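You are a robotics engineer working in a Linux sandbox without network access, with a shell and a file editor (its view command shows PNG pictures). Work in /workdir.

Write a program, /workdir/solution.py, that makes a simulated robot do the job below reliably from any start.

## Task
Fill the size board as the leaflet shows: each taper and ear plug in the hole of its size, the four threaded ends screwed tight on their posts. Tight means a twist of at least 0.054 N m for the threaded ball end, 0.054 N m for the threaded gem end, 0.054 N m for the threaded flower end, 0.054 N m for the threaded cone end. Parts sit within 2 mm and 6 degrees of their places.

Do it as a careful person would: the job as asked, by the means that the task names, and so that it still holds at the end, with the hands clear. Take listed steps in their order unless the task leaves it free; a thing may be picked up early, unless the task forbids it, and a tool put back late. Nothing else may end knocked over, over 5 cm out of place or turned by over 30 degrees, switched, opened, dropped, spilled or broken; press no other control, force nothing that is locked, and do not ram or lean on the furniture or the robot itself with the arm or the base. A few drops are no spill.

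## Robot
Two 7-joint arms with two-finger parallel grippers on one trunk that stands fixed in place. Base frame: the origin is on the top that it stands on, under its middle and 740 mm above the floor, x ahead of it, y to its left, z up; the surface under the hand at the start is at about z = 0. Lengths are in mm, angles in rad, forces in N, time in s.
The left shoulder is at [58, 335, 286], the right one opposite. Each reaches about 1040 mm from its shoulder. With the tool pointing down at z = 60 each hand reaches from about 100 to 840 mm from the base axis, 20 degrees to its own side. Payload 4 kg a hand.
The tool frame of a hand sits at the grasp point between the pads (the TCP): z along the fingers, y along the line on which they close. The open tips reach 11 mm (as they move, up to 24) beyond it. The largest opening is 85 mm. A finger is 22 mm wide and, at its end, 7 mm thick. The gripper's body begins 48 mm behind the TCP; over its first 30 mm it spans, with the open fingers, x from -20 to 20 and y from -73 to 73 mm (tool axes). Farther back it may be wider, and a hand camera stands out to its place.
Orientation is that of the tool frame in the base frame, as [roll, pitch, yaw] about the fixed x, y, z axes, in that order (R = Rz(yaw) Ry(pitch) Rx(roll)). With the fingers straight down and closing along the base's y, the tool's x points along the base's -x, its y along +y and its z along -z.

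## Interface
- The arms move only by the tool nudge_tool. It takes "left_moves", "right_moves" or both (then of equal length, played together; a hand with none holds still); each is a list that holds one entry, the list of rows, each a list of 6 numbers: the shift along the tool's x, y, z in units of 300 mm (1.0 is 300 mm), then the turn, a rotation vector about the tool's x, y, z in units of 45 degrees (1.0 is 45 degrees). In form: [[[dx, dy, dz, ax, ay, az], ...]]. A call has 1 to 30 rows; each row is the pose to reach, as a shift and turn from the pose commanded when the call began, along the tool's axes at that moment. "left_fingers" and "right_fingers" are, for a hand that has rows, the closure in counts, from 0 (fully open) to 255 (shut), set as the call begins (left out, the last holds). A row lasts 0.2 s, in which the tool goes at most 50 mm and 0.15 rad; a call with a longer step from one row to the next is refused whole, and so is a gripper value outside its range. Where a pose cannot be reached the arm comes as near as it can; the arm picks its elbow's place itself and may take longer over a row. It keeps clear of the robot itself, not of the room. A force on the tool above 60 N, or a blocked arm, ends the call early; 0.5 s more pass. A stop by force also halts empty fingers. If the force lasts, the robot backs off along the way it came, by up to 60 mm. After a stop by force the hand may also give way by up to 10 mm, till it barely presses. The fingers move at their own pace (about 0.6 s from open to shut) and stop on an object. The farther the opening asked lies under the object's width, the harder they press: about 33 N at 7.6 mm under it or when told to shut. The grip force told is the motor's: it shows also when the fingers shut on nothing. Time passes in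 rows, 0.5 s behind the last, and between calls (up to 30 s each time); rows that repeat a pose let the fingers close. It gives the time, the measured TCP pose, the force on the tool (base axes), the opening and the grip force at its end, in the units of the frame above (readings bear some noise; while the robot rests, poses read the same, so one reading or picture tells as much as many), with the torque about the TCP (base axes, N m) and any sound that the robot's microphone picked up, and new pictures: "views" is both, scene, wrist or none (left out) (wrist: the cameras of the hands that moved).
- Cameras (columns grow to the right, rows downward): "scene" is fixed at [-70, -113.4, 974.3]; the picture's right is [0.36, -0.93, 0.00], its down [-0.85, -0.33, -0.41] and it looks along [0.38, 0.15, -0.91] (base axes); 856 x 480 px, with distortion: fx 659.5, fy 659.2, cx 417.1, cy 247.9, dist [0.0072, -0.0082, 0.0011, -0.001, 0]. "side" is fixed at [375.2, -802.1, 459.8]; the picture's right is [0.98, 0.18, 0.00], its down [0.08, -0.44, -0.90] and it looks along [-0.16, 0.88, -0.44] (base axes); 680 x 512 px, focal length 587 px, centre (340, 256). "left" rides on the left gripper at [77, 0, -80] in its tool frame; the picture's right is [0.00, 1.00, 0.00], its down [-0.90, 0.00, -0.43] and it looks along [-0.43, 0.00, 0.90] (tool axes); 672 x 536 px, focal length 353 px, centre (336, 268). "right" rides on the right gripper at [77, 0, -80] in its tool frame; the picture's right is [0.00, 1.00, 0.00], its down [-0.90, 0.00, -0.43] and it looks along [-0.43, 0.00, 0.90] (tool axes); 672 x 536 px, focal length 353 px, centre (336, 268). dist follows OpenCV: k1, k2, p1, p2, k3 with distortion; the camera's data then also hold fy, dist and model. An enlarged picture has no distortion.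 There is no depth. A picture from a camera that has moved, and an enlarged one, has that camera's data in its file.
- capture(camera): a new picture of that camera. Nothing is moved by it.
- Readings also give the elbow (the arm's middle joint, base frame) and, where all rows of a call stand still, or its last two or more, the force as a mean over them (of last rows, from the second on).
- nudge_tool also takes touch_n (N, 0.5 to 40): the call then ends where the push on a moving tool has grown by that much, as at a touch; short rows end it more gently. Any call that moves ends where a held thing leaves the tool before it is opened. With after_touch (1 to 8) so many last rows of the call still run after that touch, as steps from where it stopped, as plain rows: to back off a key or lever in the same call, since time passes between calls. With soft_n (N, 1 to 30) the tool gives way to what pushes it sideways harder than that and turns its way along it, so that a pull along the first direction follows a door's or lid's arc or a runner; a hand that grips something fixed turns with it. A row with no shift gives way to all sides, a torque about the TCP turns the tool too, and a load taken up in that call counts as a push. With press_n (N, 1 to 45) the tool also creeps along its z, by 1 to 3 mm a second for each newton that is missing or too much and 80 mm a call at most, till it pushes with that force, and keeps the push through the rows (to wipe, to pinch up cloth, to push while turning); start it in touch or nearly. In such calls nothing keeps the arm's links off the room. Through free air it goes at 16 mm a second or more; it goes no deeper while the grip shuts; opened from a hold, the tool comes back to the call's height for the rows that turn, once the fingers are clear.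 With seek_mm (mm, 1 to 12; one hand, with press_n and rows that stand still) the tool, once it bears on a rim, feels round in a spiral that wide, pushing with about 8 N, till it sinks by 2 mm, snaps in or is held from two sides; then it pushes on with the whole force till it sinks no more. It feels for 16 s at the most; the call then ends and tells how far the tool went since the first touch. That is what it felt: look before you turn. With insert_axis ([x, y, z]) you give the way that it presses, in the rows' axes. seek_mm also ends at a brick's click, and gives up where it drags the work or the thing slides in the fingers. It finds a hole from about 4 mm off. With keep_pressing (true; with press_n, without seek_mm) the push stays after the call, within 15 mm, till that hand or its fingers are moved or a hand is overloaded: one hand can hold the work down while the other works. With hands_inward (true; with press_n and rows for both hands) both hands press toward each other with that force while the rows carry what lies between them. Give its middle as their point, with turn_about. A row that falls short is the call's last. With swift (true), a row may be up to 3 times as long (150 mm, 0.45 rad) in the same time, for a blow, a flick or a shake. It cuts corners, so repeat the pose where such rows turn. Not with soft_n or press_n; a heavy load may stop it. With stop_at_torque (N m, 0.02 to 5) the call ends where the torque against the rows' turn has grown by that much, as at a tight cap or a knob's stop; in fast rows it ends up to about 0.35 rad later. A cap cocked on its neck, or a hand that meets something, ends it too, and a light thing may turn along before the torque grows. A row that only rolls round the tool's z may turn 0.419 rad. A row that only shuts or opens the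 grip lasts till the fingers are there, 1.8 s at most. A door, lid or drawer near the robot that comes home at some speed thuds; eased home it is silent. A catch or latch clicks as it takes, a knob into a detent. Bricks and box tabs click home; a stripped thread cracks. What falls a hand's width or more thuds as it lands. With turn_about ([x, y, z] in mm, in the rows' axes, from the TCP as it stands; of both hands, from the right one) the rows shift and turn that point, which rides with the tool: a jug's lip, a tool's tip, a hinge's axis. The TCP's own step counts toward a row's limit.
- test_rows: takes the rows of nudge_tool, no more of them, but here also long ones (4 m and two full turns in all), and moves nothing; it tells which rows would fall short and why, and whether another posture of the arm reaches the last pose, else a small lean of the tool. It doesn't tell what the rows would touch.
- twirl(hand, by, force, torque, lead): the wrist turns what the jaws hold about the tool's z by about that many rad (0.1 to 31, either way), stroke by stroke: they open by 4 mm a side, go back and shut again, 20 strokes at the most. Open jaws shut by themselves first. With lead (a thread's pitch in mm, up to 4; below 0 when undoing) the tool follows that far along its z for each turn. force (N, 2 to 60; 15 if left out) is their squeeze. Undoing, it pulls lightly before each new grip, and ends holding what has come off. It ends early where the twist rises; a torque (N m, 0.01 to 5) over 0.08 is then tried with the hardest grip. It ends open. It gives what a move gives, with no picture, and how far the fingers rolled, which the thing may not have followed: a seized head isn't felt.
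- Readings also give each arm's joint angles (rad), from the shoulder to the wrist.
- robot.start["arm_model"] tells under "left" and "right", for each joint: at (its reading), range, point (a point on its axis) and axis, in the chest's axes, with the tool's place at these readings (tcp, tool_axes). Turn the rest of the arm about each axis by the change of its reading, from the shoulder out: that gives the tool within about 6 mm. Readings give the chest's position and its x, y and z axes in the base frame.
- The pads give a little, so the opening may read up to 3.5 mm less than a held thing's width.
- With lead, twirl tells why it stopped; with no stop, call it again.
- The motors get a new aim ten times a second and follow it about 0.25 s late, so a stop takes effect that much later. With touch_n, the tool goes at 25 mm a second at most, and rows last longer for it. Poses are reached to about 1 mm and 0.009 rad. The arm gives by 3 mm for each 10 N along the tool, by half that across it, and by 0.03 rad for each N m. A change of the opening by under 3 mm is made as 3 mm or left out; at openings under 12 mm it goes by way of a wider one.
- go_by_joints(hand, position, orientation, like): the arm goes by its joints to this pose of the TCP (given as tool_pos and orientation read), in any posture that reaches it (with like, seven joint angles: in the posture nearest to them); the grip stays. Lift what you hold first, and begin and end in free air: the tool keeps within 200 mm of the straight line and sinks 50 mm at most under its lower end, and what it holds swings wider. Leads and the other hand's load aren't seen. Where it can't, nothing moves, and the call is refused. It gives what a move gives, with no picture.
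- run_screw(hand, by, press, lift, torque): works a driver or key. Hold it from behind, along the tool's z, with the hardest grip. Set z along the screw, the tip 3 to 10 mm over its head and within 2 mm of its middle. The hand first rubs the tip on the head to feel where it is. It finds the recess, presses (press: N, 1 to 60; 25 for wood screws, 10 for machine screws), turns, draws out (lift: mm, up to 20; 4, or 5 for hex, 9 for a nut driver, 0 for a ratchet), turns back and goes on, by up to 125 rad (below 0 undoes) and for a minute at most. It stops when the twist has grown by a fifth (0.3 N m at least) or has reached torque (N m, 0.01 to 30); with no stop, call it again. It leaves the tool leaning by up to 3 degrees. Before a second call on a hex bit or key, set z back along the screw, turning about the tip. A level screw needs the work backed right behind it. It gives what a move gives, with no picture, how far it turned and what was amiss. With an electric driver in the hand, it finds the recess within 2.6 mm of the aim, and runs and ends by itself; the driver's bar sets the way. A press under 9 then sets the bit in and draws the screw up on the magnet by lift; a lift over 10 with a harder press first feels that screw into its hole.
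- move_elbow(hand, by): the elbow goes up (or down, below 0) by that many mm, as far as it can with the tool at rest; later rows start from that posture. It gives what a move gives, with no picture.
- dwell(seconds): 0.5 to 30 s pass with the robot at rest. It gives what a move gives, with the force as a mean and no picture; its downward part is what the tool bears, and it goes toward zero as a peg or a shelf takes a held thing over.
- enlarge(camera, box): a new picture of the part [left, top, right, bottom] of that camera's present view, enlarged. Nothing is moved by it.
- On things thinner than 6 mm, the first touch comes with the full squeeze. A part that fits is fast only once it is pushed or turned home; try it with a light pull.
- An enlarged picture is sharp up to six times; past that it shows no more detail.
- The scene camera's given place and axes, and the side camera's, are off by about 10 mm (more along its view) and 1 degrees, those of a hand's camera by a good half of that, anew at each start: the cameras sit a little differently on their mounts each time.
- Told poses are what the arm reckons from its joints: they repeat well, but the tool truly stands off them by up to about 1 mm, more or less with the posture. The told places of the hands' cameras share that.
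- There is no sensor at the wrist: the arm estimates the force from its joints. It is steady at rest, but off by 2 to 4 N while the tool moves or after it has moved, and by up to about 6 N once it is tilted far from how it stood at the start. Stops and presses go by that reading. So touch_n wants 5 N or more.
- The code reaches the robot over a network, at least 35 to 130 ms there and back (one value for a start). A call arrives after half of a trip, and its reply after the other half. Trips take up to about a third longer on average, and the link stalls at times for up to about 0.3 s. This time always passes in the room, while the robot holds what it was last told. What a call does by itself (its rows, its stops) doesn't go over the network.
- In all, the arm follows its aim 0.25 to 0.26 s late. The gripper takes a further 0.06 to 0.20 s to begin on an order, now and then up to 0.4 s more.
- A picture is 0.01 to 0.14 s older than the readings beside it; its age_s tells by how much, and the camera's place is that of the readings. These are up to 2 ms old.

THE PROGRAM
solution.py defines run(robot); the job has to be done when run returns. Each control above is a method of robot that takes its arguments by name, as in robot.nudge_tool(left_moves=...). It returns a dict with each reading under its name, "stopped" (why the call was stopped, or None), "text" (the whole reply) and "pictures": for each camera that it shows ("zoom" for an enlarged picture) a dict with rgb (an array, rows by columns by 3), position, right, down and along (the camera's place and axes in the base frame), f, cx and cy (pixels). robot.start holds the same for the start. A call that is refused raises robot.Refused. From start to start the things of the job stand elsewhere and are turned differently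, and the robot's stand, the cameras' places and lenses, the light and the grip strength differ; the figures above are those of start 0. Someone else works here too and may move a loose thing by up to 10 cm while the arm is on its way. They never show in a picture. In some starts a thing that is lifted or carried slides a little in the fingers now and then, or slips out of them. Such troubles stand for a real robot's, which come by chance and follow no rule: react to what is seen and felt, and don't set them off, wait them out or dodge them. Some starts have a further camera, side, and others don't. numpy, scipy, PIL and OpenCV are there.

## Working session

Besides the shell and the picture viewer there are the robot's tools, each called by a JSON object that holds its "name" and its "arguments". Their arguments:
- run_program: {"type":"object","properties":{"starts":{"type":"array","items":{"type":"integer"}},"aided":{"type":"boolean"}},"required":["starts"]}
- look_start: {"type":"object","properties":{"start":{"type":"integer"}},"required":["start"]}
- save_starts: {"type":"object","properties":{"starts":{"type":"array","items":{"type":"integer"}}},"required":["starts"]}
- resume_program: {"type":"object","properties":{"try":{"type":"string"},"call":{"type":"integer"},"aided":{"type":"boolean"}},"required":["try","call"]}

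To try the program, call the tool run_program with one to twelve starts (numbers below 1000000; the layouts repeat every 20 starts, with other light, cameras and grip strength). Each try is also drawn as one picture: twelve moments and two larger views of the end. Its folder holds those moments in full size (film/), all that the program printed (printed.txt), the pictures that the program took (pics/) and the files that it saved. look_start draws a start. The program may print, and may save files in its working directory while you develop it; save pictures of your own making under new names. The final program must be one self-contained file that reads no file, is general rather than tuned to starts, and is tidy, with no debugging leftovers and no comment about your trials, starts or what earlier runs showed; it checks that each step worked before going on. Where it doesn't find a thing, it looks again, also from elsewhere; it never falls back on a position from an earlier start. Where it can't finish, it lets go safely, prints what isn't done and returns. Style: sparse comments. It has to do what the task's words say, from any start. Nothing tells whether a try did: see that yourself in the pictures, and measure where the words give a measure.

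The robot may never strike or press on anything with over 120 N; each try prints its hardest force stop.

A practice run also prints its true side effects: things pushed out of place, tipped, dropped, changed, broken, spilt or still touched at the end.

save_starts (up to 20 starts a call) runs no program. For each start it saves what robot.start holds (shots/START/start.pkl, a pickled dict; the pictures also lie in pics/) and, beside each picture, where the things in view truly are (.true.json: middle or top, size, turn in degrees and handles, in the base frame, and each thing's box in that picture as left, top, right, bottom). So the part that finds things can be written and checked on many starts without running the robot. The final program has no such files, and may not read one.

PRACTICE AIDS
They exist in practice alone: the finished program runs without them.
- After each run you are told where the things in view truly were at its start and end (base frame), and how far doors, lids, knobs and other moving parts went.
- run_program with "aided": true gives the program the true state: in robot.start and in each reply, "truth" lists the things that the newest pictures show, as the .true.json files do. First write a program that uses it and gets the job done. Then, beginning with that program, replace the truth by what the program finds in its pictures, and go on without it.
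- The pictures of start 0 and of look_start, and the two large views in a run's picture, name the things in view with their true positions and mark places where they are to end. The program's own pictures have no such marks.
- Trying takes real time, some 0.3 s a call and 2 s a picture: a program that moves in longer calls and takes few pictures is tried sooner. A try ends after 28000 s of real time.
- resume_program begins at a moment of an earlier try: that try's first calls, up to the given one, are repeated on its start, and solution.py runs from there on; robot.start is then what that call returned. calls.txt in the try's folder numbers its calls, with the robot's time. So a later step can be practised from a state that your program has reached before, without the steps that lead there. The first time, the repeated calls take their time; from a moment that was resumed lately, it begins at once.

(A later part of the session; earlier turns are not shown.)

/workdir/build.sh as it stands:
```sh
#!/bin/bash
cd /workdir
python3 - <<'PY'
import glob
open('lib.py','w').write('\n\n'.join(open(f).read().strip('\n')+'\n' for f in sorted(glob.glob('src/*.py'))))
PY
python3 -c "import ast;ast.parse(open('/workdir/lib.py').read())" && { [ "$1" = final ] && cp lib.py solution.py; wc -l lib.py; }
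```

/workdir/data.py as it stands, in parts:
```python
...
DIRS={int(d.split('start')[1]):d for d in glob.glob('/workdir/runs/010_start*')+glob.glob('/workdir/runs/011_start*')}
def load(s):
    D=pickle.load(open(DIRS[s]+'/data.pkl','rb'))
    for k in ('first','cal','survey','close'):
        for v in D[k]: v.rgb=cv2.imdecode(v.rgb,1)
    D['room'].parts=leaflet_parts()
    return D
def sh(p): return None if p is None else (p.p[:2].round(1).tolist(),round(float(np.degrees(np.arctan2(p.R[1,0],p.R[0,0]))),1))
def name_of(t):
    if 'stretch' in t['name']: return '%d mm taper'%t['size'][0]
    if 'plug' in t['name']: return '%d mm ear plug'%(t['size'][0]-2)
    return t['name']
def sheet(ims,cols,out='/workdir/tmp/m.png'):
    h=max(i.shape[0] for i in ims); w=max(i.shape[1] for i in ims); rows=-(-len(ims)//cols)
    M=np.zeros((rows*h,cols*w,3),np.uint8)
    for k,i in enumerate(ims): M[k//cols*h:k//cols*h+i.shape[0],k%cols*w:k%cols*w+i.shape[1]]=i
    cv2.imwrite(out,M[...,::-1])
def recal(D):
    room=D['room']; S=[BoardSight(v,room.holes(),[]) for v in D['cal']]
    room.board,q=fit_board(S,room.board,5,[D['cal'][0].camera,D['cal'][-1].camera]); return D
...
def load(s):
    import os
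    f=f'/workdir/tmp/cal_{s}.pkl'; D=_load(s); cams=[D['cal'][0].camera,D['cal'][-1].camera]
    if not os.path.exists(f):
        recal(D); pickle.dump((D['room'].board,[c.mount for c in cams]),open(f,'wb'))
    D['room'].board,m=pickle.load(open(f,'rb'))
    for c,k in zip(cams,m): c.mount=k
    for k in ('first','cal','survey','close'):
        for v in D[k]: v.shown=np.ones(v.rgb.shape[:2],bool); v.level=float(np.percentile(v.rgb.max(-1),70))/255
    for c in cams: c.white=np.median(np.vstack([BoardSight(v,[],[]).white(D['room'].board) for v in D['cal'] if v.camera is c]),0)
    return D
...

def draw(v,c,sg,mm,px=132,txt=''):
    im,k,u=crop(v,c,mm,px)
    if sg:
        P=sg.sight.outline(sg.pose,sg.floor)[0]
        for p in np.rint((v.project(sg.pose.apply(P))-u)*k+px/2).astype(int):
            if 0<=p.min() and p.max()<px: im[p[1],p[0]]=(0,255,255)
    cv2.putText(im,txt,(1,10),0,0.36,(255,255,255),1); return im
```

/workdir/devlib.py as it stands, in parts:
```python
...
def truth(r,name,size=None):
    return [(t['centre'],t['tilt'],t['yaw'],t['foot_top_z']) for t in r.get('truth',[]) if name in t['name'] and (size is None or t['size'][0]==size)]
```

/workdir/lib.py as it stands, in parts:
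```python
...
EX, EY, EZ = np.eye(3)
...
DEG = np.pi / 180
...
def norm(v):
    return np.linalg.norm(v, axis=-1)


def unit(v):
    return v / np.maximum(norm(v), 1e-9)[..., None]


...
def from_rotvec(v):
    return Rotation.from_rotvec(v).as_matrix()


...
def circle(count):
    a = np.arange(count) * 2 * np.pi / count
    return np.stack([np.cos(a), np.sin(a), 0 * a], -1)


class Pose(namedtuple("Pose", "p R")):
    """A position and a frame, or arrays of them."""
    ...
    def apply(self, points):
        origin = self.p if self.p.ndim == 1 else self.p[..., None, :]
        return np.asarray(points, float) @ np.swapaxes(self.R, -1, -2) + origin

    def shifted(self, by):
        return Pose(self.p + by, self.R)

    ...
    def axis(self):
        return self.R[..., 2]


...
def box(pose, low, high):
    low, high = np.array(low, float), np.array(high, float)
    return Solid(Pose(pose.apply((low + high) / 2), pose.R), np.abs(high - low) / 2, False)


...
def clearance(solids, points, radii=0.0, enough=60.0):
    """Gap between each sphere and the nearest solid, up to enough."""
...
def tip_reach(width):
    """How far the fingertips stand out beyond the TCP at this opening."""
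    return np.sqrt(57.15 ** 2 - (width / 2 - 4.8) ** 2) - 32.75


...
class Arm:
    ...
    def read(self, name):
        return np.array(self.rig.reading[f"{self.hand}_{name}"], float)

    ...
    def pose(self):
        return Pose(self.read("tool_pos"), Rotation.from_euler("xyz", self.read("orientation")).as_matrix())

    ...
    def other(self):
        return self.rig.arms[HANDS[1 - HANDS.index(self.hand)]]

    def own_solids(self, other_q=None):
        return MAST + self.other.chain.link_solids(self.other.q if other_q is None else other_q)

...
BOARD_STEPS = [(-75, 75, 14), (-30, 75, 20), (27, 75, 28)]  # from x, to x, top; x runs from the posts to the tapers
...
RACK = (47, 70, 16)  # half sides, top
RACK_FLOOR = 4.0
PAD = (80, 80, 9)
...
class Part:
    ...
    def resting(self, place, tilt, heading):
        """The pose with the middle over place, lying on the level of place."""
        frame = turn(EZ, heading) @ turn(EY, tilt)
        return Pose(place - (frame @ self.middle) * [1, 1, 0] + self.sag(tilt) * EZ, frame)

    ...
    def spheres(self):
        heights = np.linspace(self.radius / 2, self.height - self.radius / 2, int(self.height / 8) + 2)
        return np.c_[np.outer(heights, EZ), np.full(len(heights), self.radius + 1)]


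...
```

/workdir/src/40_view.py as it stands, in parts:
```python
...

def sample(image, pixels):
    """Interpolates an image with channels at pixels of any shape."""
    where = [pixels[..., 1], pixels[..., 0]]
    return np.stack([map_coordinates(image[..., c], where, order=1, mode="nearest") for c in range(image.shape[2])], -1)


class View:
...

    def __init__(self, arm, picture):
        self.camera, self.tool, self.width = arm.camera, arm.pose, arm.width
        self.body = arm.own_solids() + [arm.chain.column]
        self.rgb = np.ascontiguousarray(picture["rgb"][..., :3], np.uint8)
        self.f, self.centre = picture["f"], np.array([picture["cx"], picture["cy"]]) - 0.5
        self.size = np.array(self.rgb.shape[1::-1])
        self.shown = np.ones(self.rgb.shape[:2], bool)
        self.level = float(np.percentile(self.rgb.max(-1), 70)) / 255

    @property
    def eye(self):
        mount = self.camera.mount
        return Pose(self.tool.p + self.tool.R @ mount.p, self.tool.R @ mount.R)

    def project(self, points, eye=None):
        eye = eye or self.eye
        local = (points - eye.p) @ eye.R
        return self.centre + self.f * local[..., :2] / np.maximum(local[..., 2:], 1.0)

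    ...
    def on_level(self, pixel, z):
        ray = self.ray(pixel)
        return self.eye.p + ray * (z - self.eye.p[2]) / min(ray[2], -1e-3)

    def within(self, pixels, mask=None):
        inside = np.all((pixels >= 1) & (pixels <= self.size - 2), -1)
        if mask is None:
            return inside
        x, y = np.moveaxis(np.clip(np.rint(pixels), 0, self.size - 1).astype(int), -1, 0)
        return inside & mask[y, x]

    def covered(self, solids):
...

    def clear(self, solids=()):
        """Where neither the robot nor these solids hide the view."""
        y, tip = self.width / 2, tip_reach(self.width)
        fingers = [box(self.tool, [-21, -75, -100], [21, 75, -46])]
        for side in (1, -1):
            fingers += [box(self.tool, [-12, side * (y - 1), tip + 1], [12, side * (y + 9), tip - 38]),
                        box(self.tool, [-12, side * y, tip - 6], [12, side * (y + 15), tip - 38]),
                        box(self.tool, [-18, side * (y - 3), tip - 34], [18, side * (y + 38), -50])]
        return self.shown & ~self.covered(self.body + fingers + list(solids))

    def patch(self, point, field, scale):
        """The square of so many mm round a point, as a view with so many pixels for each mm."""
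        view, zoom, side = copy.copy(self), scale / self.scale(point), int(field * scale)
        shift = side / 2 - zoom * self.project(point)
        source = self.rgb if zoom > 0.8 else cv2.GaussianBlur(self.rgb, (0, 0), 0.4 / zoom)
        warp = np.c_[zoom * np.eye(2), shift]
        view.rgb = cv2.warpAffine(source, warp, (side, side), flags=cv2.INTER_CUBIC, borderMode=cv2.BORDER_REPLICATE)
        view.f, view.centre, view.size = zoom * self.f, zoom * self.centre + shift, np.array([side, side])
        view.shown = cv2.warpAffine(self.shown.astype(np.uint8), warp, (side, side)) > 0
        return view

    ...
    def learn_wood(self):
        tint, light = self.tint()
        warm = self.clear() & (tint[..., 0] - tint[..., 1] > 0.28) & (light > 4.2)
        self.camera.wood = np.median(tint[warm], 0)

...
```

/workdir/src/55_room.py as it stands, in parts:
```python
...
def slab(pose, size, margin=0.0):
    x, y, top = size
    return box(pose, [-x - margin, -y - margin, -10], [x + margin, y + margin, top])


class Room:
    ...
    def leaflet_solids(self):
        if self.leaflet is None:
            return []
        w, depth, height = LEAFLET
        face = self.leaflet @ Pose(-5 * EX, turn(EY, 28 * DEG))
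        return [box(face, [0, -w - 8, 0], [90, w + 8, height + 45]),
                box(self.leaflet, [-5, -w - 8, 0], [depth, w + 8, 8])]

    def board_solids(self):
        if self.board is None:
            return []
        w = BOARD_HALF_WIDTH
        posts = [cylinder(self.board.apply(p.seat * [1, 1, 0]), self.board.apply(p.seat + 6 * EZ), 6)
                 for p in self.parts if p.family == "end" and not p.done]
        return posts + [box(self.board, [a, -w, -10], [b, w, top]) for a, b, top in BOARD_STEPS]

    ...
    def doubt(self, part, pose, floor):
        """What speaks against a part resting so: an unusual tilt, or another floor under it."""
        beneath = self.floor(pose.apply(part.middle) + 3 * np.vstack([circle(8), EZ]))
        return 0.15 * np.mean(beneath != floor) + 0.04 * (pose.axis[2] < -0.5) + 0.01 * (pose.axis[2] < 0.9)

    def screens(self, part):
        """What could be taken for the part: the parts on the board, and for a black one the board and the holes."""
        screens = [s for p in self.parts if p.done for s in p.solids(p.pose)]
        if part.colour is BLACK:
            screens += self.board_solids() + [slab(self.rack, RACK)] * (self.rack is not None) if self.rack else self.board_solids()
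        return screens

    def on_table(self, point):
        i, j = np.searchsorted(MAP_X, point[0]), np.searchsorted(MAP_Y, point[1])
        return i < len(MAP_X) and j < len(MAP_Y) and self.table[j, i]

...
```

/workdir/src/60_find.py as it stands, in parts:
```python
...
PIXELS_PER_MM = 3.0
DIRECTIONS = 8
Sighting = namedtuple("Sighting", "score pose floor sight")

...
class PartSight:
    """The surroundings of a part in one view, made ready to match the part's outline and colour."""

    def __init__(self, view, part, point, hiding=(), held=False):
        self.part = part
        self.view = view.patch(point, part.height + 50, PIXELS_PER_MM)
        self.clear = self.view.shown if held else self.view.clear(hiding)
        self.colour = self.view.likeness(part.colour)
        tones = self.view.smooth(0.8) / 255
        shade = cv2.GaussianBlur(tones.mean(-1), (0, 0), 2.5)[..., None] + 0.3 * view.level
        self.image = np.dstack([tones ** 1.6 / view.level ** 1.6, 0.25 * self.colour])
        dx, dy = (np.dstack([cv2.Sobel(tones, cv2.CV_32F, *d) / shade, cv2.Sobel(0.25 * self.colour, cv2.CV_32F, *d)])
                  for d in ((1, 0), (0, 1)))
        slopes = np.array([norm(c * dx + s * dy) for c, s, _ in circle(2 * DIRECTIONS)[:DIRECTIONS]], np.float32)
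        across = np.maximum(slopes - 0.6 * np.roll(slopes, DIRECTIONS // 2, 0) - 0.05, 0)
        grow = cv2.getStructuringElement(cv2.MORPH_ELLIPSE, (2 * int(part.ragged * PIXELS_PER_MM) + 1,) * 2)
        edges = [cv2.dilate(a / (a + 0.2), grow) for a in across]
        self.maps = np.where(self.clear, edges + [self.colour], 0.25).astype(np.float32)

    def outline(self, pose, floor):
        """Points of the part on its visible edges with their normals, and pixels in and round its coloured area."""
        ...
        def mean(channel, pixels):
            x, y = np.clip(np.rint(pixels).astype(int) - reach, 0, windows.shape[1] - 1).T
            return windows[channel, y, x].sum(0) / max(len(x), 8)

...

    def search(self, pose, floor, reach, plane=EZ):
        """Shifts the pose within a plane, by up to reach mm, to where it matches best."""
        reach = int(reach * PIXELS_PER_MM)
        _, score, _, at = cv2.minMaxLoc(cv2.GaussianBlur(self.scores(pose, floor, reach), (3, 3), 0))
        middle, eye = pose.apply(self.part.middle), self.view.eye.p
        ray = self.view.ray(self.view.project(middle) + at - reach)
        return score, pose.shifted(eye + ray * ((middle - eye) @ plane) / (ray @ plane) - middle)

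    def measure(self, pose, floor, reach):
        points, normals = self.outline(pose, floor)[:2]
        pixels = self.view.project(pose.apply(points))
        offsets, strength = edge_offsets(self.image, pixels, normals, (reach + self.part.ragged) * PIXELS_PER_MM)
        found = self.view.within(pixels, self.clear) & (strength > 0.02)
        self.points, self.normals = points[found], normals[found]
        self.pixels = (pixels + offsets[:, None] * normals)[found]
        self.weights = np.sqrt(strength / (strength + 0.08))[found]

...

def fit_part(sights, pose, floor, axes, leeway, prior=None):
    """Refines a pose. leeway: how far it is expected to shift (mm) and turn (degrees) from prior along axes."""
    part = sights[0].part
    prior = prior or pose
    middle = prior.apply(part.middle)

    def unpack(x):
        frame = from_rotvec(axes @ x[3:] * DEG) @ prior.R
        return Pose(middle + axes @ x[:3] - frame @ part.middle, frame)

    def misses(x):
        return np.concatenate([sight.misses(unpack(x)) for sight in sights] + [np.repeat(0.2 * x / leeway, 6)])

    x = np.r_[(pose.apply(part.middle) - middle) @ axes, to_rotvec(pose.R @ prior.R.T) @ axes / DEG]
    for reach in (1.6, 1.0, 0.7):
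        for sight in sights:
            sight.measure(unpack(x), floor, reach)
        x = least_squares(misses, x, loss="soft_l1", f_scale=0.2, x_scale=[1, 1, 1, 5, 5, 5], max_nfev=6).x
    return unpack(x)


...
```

```bash
cd /workdir; python3 - <<'E'
import re
p='src/40_view.py'; s=open(p).read()
old=s[s.index("    def __init__(self, arm, picture):\n        self.camera, self.tool"):s.index("    @property\n    def eye")]
new='''    def __init__(self, arm, picture):
        self.camera, self.tool = arm.camera, arm.pose
        self.rgb = np.ascontiguousarray(picture["rgb"][..., :3], np.uint8)
        self.f, self.centre = picture["f"], np.array([picture["cx"], picture["cy"]]) - 0.5
        self.size = np.array(self.rgb.shape[1::-1])
        self.level = float(np.percentile(self.rgb.max(-1), 70)) / 255
        self.shown = ~self.covered(arm.own_solids() + [arm.chain.column] + finger_solids(self.tool, arm.width))

'''
s=s.replace(old,new)
old=s[s.index("    def clear(self, solids=()):"):s.index("    def patch(self")]
new='''    def clear(self, solids):
        """Where neither the robot nor these solids hide the view."""
        return self.shown & ~self.covered(solids)

'''
s=s.replace(old,new)
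s=s.replace("warm = self.clear() &","warm = self.shown &")
s=s.replace('''def sample(image, pixels):''','''def finger_solids(tool, width):
    y, tip = width / 2, tip_reach(width)
    solids = [box(tool, [-21, -75, -100], [21, 75, -46])]
    for side in (1, -1):
        solids += [box(tool, [-12, side * (y - 1), tip + 1], [12, side * (y + 9), tip - 38]),
                   box(tool, [-12, side * y, tip - 6], [12, side * (y + 15), tip - 38]),
                   box(tool, [-18, side * (y - 3), tip - 34], [18, side * (y + 38), -50])]
    return solids


def sample(image, pixels):''')
open(p,'w').write(s)

p='src/60_find.py'; s=open(p).read()
s=s.replace('Sighting = namedtuple("Sighting", "score pose floor sight")','Sighting = namedtuple("Sighting", "score pose floor")')
old=s[s.index("    def __init__(self, view, part, point"):s.index("        self.colour = self.view.likeness")]
s=s.replace(old,'''    def __init__(self, view, part, point, held=False):
        self.part = part
        self.view = view.patch(point, part.height + 50, PIXELS_PER_MM)
        self.centre, self.clear = self.view.centre, self.view.shown | held
''')
old=s[s.index("    def search(self, pose, floor, reach, plane=EZ):"):s.index("    def measure(self, pose, floor, reach):")]
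s=s.replace(old,'''    def slip(self, by):
        """Allows for an error of the camera's place, in mm along the picture's axes."""
        self.view.centre = self.centre + PIXELS_PER_MM * by

    def search(self, pose, floor, reach):
        """The best score within reach mm in the picture, and the shift to it in pixels."""
        self.slip(0)
        reach = int(reach * PIXELS_PER_MM)
        _, score, _, at = cv2.minMaxLoc(cv2.GaussianBlur(self.scores(pose, floor, reach), (3, 3), 0))
        return score, np.array(at) - reach

    def match(self, pose, floor, reach, plane=EZ):
        """Shifts the pose within a plane to where it matches best."""
        score, shift = self.search(pose, floor, reach)
        middle, eye = pose.apply(self.part.middle), self.view.eye.p
        ray = self.view.ray(self.view.project(middle) + shift)
        return Sighting(score, pose.shifted(eye + ray * ((middle - eye) @ plane) / (ray @ plane) - middle), floor)

''')
s=s[:s.index("def fit_part(")]+'''def fit_part(sights, pose, floor, leeway, axes=np.eye(3), slack=0.0):
    """Refines a pose. leeway: how far it may shift (mm) and turn (degrees) along axes; slack: how far views may differ."""
    part = sights[0].part
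    middle = pose.apply(part.middle)
    slips = [sight.search(pose, floor, slack)[1] / PIXELS_PER_MM for sight in sights] if slack else []
    x, leeway = np.r_[np.zeros(6), np.ravel(slips)], np.r_[leeway, [0.7] * 2 * len(slips)]

    def unpack(x):
        for sight, by in zip(sights, x[6:].reshape(-1, 2)):
            sight.slip(by)
        frame = from_rotvec(axes @ x[3:6] * DEG) @ pose.R
        return Pose(middle + axes @ x[:3] - frame @ part.middle, frame)

    def misses(x):
        fitted = unpack(x)
        return np.concatenate([sight.misses(fitted) for sight in sights] + [np.repeat(0.2 * x / leeway, 6)])

    for reach in (1.6, 1.0, 0.7):
        for sight in sights:
            sight.measure(unpack(x), floor, reach)
        x = least_squares(misses, x, loss="soft_l1", f_scale=0.2, x_scale=np.minimum(leeway, 3), max_nfev=6).x
    fitted = unpack(x)
    score = np.mean([sight.scores(fitted, floor)[0, 0] for sight in sights])
    return Sighting(score - 0.03 * np.sum(x[6:] ** 2) / len(sights), fitted, floor)


def colour_spots(view, part, room, near=None):
    """The middles of the blobs in the picture that have the part's colour and about its size."""
    likeness = view.likeness(part.colour) * view.clear(room.leaflet_solids() + room.screens(part))
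    scale = view.scale(view.on_level(view.size / 2, 10))
    _, labels, stats, middles = cv2.connectedComponentsWithStats(
        (cv2.GaussianBlur(likeness, (0, 0), 1.5 * scale) > 0.35).astype(np.uint8))
    area = stats[1:, cv2.CC_STAT_AREA] / scale ** 2
    spots = [middles[1 + k] for k in np.argsort(-area) if 40 < area[k] < 5 * part.height * part.radius + 400]
    places = [view.on_level(spot, 10) for spot in spots]
    return [spot for spot, place in zip(spots, places)
            if room.on_table(place) and (near is None or norm(view.project(near) - spot) < 25 * scale)][:4]


def resting_poses(view, part, room, spot):
    """The ways in which the part could rest, given that it shows at this pixel, with the floor round it."""
    for floor in sorted({0, PAD[2], RACK[2], *(step[2] for step in BOARD_STEPS)}):
        sunk = [RACK_FLOOR] * (floor == RACK[2] and part.family == "taper")
        for level, tilt in [(floor, tilt) for tilt in part.rests] + [(level, 0) for level in sunk]:
            rise = part.resting(np.zeros(3), tilt, 0).apply(part.middle)[2]
            place = view.on_level(spot, level + rise) - rise * EZ
            if floor in room.floor(place + 7 * np.vstack([circle(8), EZ])):
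                count = 1 if abs(np.sin(tilt)) < 0.1 else 36 if part.family == "taper" else 24
                yield [part.resting(place, tilt, h) for h in np.arange(count) * 2 * np.pi / count], floor


def guesses(view, part, room, spot):
    """The resting poses that may explain a blob in one view."""
    sight = PartSight(view, part, view.on_level(spot, room.floor(view.on_level(spot, 15)) + part.height / 3))
    matches = []
    for poses, floor in resting_poses(view, part, room, spot):
        found = sorted((sight.match(pose, floor, 4 + part.height / 8) for pose in poses), key=lambda m: -m.score)
        for _ in range(3):
            matches += found[:1]
            found = [m for m in found if m.pose.axis @ found[0].pose.axis < 0.8]
    least = max([0.3] + [m.score - 0.2 for m in matches])
    return [m for m in matches if m.score > least]


class Witnesses:
    """Judges poses of a part by the views that show them best."""

    def __init__(self, views, part, room):
        self.views, self.part, self.room, self.sights = views, part, room, {}

    def of(self, pose):
        middle = pose.apply(self.part.middle)
        around = middle + self.part.radius * circle(6)
        seeing = [view for view in self.views if view.within(view.project(around), view.shown).all()]
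        cell = tuple(np.rint(middle / 12))
        for view in sorted(seeing, key=lambda v: -v.scale(middle))[:3]:
            if (view, cell) not in self.sights:
                self.sights[view, cell] = PartSight(view, self.part, middle)
            yield self.sights[view, cell]

    def glance(self, guess):
        scores = [sight.search(guess.pose, guess.floor, 4)[0] for sight in self.of(guess.pose)]
        return np.mean(scores or [0]) - self.room.doubt(self.part, guess.pose, guess.floor)

    def judge(self, guess):
        sights = list(self.of(guess.pose))
        fit = fit_part(sights, guess.pose, guess.floor, [30, 30, 0.5, 1.5, 1.5, 30], slack=4)
        return fit._replace(score=fit.score - self.room.doubt(self.part, fit.pose, fit.floor) - 0.1 * (len(sights) == 1))


def find_part(views, part, room, near=None):
    """The sightings of a part, one for each place where its colour shows, best first."""
    witnesses, found = Witnesses(views, part, room), []
    for view in views:
        for spot in colour_spots(view, part, room, near):
            ray = unit(view.ray(spot))
            known = [norm(np.cross(ray, s.pose.apply(part.middle) - view.eye.p)) < 12 for s in found]
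            if sum(known) < 2:
                ranked = sorted(((witnesses.glance(g), g) for g in guesses(view, part, room, spot)), key=lambda r: -r[0])
                fits = [witnesses.judge(g) for score, g in ranked[:3] if score > max(0.3, ranked[0][0] - 0.1)]
                found += sorted(fits, key=lambda fit: -fit.score)[:1]
    sightings = []
    for fit in sorted(found, key=lambda fit: -fit.score):
        if not any(overlap(part, fit.pose, part, s.pose) for s in sightings):
            sightings.append(fit)
    return sightings


def overlap(part, pose, other, other_pose):
    return clearance(other.solids(other_pose), pose.apply(part.spheres()[:, :3])).min() < part.radius / 3
'''
open(p,'w').write(s)

p='src/55_room.py'; s=open(p).read()
s=s.replace('''            screens += self.board_solids() + [slab(self.rack, RACK)] * (self.rack is not None) if self.rack else self.board_solids()
''','''            screens += self.board_solids() + ([] if self.rack is None else [slab(self.rack, RACK)])
''')
open(p,'w').write(s)

p='data.py'; s=open(p).read()
s=s.replace("v.shown=np.ones(v.rgb.shape[:2],bool);","v.shown=~v.covered(v.body+finger_solids(v.tool,v.width));")
s=s.replace("    if not os.path.exists(f):\n        recal(D)","    if not os.path.exists(f):\n        assert 0; recal(D)")
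s=s.replace("def draw(v,c,sg,mm,px=132,txt=''):","def draw(v,c,part,sg,mm,px=132,txt=''):").replace("P=sg.sight.outline(sg.pose,sg.floor)[0]","P=PartSight(v,part,sg.pose.apply(part.middle)).outline(sg.pose,sg.floor)[0]")
open(p,'w').write(s)
E
cat > tmp/t_inv.py <<'E'
import sys; sys.path.insert(0,'/workdir')
from data import *
ims=[]; t0=time.time()
for s in (map(int,sys.argv[1:]) if len(sys.argv)>1 else sorted(DIRS)):
    D=load(s); V={name_of(v.truth):v for v in D['close']}; room=D['room']; E=[]
    for p in room.parts:
        v=V[p.name]; t=v.truth; c=np.array(t['centre']); S=find_part(D['survey'],p,room); sg=S[0] if S else None
        txt='none'
        if sg:
            e=sg.pose.apply(p.middle)-c; tilt=np.degrees(np.arccos(sg.pose.axis[2])); txt='%.2f %.1f %d'%(sg.score,norm(e),tilt-t['tilt']); E.append(np.r_[e,sg.score])
            if norm(e)>3 or abs(tilt-t['tilt'])>6 or sg.score<0.5 or (len(S)>1 and S[1].score>sg.score-0.15): print(' ',s,p.name,txt,e,sg.floor,[(round(x.score,2),x.pose.p.round().tolist()) for x in S[1:3]])
        else: print(s,p.name,'NONE')
    print(s,np.median(E,0),np.std(E,0),round(time.time()-t0))
E
./build.sh; time python3 tmp/t_inv.py 2>&1 | tail -70
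```

```text
1252 lib.py
  0 14 mm taper 0.80 3.6 0 [-1.14 -0.19 -3.38] 0 []
  0 18 mm ear plug 0.64 1.0 0 [0.32 0.72 0.56] 0 [(np.float64(0.62), [258.0, -371.0, 9.0]), (np.float64(0.44), [249.0, 263.0, 25.0])]
  0 20 mm ear plug 0.92 1.0 6 [0.93 0.22 0.18] 0 [(np.float64(0.59), [294.0, 186.0, 36.0])]
  0 threaded flower end 0.74 0.6 0 [-0.08  0.28  0.52] 9 [(np.float64(0.7), [309.0, 273.0, 0.0]), (np.float64(0.52), [310.0, 276.0, 16.0])]
0 [0.32 0.43 0.08 0.79] [0.76 0.55 0.98 0.13] 22
  1 18 mm taper 0.74 1.4 0 [0.99 0.88 0.45] 16 [(np.float64(0.66), [179.0, -54.0, 0.0])]
  1 20 mm ear plug 0.84 0.3 0 [-0.11  0.25  0.18] 0 [(np.float64(0.71), [419.0, 144.0, 16.0])]
  1 threaded ball end 0.62 0.6 -1 [-0.16  0.39  0.47] 0 [(np.float64(0.53), [364.0, 218.0, 23.0]), (np.float64(0.35), [173.0, -165.0, 7.0])]
  1 threaded flower end 0.74 457.6 0 [272.36 367.38  15.94] 16 [(np.float64(0.7), [145.0, -133.0, 0.0])]
1 [-0.15  0.36  0.12  0.77] [70.17 94.55  4.13  0.07] 36
  2 16 mm taper 0.81 4.0 3 [ 2.06 -3.47 -0.24] 16 [(np.float64(0.31), [193.0, -54.0, -1.0]), (np.float64(0.26), [192.0, -43.0, 0.0])]
  2 18 mm taper 0.82 3.2 2 [ 0.75 -3.13  0.46] 16 []
  2 20 mm taper 0.42 1.1 0 [ 0.62 -0.76 -0.46] 0 []
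  2 18 mm ear plug 0.64 0.4 0 [-0.03  0.1   0.43] 0 [(np.float64(0.61), [155.0, -344.0, 8.0]), (np.float64(0.47), [309.0, 238.0, 36.0])]
  2 20 mm ear plug 0.70 403.0 3 [ 33.43 401.57   6.99] 16 [(np.float64(0.57), [313.0, -238.0, 9.0])]
  2 threaded ball end 0.56 2.4 0 [-1.32  1.94  0.28] 0 [(np.float64(0.46), [136.0, -131.0, 0.0]), (np.float64(0.43), [307.0, 239.0, 16.0])]
  2 threaded flower end 0.64 2.3 0 [-0.46 -2.28  0.26] 0 [(np.float64(0.59), [352.0, 255.0, 22.0])]
2 [ 0.37 -0.62  0.14  0.77] [  8.58 103.68   1.85   0.12] 52
  3 12 mm taper 0.52 622.8 1 [ -39.95 -621.54   -4.54] 0 [(np.float64(0.33), [364.0, 294.0, 6.0]), (np.float64(0.27), [230.0, 78.0, 5.0])]
  3 20 mm taper 0.50 1.8 1 [ 0.98  1.45 -0.01] 0 []
  3 18 mm ear plug 0.65 1.0 1 [-0.63  0.08  0.8 ] 0 [(np.float64(0.55), [389.0, -288.0, 9.0]), (np.float64(0.3), [343.0, 243.0, 16.0])]
  3 20 mm ear plug 0.75 0.6 1 [-0.55  0.32 -0.03] 0 [(np.float64(0.61), [356.0, 159.0, 36.0])]
  3 threaded ball end 0.58 1.3 0 [-1.02 -0.07  0.72] 0 [(np.float64(0.53), [342.0, 242.0, 16.0]), (np.float64(0.44), [308.0, -391.0, 7.0])]
  3 threaded cone end 0.65 4.4 -1 [-0.24 -4.36 -0.21] 0 [(np.float64(0.17), [93.0, -633.0, 10.0])]
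3 [-0.23 -0.    0.14  0.72] [ 10.22 160.     1.25   0.1 ] 65
  4 threaded gem end 0.84 0.7 11 [-0.27  0.63 -0.07] 0 [(np.float64(0.38), [223.0, 105.0, 16.0])]
  4 threaded flower end 0.70 1.5 0 [-1.39 -0.45  0.31] 0 [(np.float64(0.58), [263.0, 176.0, 16.0])]
4 [-0.93 -0.01  0.13  0.76] [0.53 0.93 0.53 0.09] 76
  5 16 mm taper 0.86 3.5 1 [ 0.77 -3.35 -0.33] 16 [(np.float64(0.19), [350.0, -245.0, 9.0])]
  5 18 mm taper 0.77 0.4 0 [ 0.31 -0.14  0.11] 16 [(np.float64(0.73), [121.0, 71.0, 0.0])]
  5 threaded ball end 0.56 0.4 0 [0.24 0.26 0.25] 0 [(np.float64(0.51), [216.0, 341.0, 16.0]), (np.float64(0.41), [424.0, -231.0, 7.0])]
  5 threaded flower end 0.75 752.1 72 [-34.8  751.1   17.64] 16 [(np.float64(0.7), [275.0, -360.0, 0.0])]
5 [ 0.27 -0.17  0.12  0.77] [  9.02 193.56   4.55   0.07] 90
  6 16 mm ear plug 0.53 0.2 1 [-0.13  0.15  0.02] 0 [(np.float64(0.5), [175.0, 32.0, 20.0])]
  6 18 mm ear plug 0.57 0.7 0 [0.66 0.1  0.04] 0 [(np.float64(0.45), [252.0, 159.0, 36.0]), (np.float64(0.38), [301.0, -467.0, 9.0])]
  6 threaded ball end 0.57 1.4 0 [1.09 0.84 0.35] 0 [(np.float64(0.54), [242.0, 157.0, 23.0]), (np.float64(0.42), [415.0, -455.0, 7.0])]
  6 threaded flower end 0.72 1.5 0 [0.18 1.49 0.17] 0 [(np.float64(0.63), [299.0, 166.0, 16.0])]
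  6 threaded cone end 0.63 6.1 0 [-5.8   1.91 -0.16] 0 [(np.float64(0.23), [168.0, -721.0, 7.0]), (np.float64(0.23), [28.0, -414.0, 7.0])]
6 [0.23 0.57 0.03 0.75] [1.68 0.62 0.41 0.11] 99
  7 18 mm taper 0.72 1.3 0 [ 0.45 -1.13  0.36] 16 [(np.float64(0.6), [390.0, -170.0, 0.0])]
  7 threaded ball end 0.61 0.5 0 [ 0.32  0.15 -0.35] 9 [(np.float64(0.55), [200.0, 357.0, 22.0]), (np.float64(0.42), [231.0, -295.0, 8.0])]
  7 threaded flower end 0.75 0.9 0 [-0.47 -0.69  0.34] 0 [(np.float64(0.71), [256.0, 367.0, 16.0])]
7 [ 0.06 -0.37  0.01  0.76] [0.45 0.82 0.82 0.06] 112
  8 20 mm taper 0.50 0.7 0 [ 0.34 -0.38 -0.41] 0 []
  8 20 mm ear plug 0.75 1.1 0 [ 1.05 -0.25  0.19] 0 [(np.float64(0.66), [227.0, 246.0, 16.0])]
  8 threaded ball end 0.54 1.0 1 [ 0.99 -0.    0.31] 0 [(np.float64(0.5), [200.0, 313.0, 23.0]), (np.float64(0.45), [401.0, -142.0, 17.0])]
  8 threaded gem end 0.83 0.6 7 [ 0.15 -0.53  0.21] 0 [(np.float64(-0.04), [184.0, 281.0, 16.0])]
  8 threaded flower end 0.71 0.9 0 [0.71 0.49 0.29] 0 [(np.float64(0.64), [245.0, 337.0, 16.0])]
8 [0.42 0.1  0.06 0.74] [0.84 0.5  0.33 0.09] 124
  13 20 mm ear plug 0.83 1.2 1 [-0.42  0.09  1.07] 9 [(np.float64(0.69), [282.0, 264.0, 16.0])]
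13 [-0.37  0.17  0.24  0.8 ] [0.62 0.6  0.58 0.09] 138
  14 18 mm taper 0.84 3.5 3 [ 2.08 -2.79  0.42] 16 [(np.float64(0.23), [54.0, -166.0, 0.0])]
  14 20 mm ear plug 0.69 428.8 5 [267.83 334.48  16.21] 16 [(np.float64(0.58), [48.0, -170.0, 0.0])]
  14 threaded ball end 0.57 5.7 -87 [1.31 4.07 3.81] 0 [(np.float64(0.46), [312.0, -399.0, 7.0]), (np.float64(0.45), [273.0, 226.0, 23.0])]
  14 threaded flower end 0.74 3.3 0 [-0.88 -3.09  0.49] 9 [(np.float64(0.53), [319.0, 264.0, 16.0])]
14 [ 0.56 -1.29  0.23  0.72] [68.84 86.41  4.2   0.09] 153
real	2m33.951s
user	2m35.103s
sys	0m2.387s
```

```bash
cd /workdir; cat > tmp/t_like.py <<'E'
import sys; sys.path.insert(0,'/workdir')
from data import *
ims=[]
for s,k in [(2,4),(3,4),(8,4),(3,0),(14,9),(2,9),(6,7),(14,10),(6,13)]:
    D=load(s); V={name_of(v.truth):v for v in D['close']}; room=D['room']; p=room.parts[k]; c=np.array(V[p.name].truth['centre'])
    vs=[v for v in D['survey'] if v.within(v.project(c))][:2]+[V[p.name]]
    print(s,p.name,c,len(vs),sh(room.rack))
    row=[]
    for v in vs:
        S=PartSight(v,p,c); row+= [cv2.resize(S.view.rgb,(200,200)),cv2.resize(np.dstack([S.colour*255,S.colour*255,S.clear*100]).astype(np.uint8),(200,200))]
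    ims+=row+[np.zeros((200,200,3),np.uint8)]*(6-len(row))
sheet(ims[:30],6,'tmp/a.png'); sheet(ims[30:],6,'tmp/b.png')
a,b=cv2.imread('tmp/a.png'),cv2.imread('tmp/b.png'); b=np.vstack([b,np.zeros_like(a[:200])]); cv2.imwrite('tmp/m.png',cv2.resize(np.hstack([a,b]),None,fx=.7,fy=.7,interpolation=cv2.INTER_AREA))
E
python3 tmp/t_like.py
```

```text
2 20 mm taper [204. 149.  39.] 3 ([327.5, 212.5], -7.0)
3 20 mm taper [72. 47. 39.] 3 ([352.5, 210.0], -25.0)
8 20 mm taper [321. 437.  39.] 3 ([217.5, 297.5], -14.0)
3 12 mm taper [343. 241.  37.] 2 ([352.5, 210.0], -25.0)
14 20 mm ear plug [  48. -168.   10.] 2 ([295.0, 215.0], 0.0)
2 20 mm ear plug [ 314. -238.   19.] 3 ([327.5, 212.5], -7.0)
6 16 mm ear plug [  30. -412.   10.] 3 ([265.0, 127.5], -18.0)
14 threaded ball end [ 135. -147.    7.] 3 ([295.0, 215.0], 0.0)
6 threaded cone end [ 109. -497.    6.] 2 ([265.0, 127.5], -18.0)
```

View /workdir/tmp/m.png

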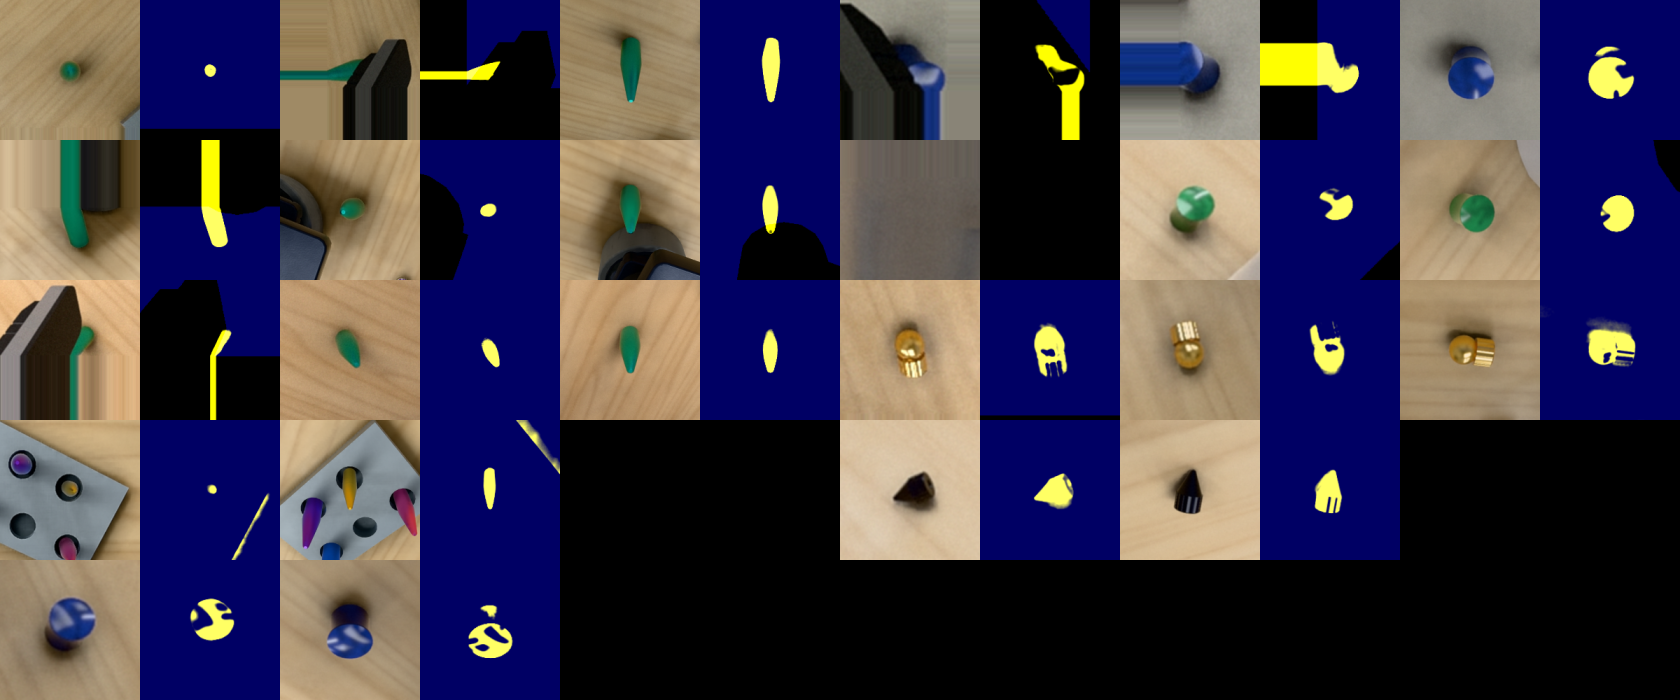

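```bash
cd /workdir; cat > tmp/t_dbg.py <<'E'
import sys; sys.path.insert(0,'/workdir')
from data import *
ims=[]
for s,k in [(2,4),(3,4),(8,4),(3,0),(0,4),(0,3),(7,3),(0,12),(2,12),(0,10)]:
    D=load(s); V={name_of(v.truth):v for v in D['close']}; room=D['room']; p=room.parts[k]; c=np.array(V[p.name].truth['centre'])
    S=find_part(D['survey']+[V[p.name]],p,room,near=c)
    if not S: print('none'); continue
    sg=S[0]; print(s,p.name,round(sg.score,2),sg.pose.apply(p.middle)-c,sg.pose.axis)
    row=[]
    for w in Witnesses(D['survey']+[V[p.name]],p,room).of(sg.pose):
        sc,shift=w.search(sg.pose,sg.floor,2); w.slip(shift/3)
        P,N,I,O=w.outline(sg.pose,sg.floor); im=cv2.resize(w.view.rgb,None,fx=2,fy=2)
        for pts,col in ((w.view.project(sg.pose.apply(P)),(255,255,255)),(I,(255,0,0)),(O,(0,0,255))):
            for q in np.rint(pts*2+.5).astype(int): 
                if 0<=q.min() and q.max()<len(im): im[q[1],q[0]]=col
        m=len(im)//2; h=110 if k<5 else 90; im=im[m-h:m+h,m-h:m+h].copy(); cv2.putText(im,'%.2f'%sc,(2,12),0,.45,(255,255,255)); row.append(im)
    ims+=row+[np.zeros((20,20,3),np.uint8)]*(3-len(row))
sheet(ims,6)
E
python3 tmp/t_dbg.py
```

```text
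2 20 mm taper 0.66 [ 0.99 -0.43 -0.33] [0. 0. 1.]
3 20 mm taper 0.64 [ 1.08  0.96 -0.99] [0.02 0.01 1.  ]
8 20 mm taper 0.64 [ 0.15 -0.41  0.33] [-0.   -0.01  1.  ]
3 12 mm taper 0.83 [-0.77  0.75 -0.46] [-0. -0.  1.]
0 20 mm taper 0.67 [ 0.49  0.39 -0.79] [-0.   -0.01  1.  ]
0 18 mm taper 0.92 [1.75 0.98 0.45] [-0.02 -0.02  1.  ]
7 18 mm taper 0.76 [1.55 0.2  0.17] [-0.  0.  1.]
0 threaded flower end 0.76 [-0.52  0.33  0.33] [ 0.01 -0.    1.  ]
2 threaded flower end 0.69 [-0.78 -2.55  0.29] [0.01 0.   1.  ]
0 threaded ball end 0.68 [0.08 0.31 0.32] [-0.93  0.36  0.03]
```

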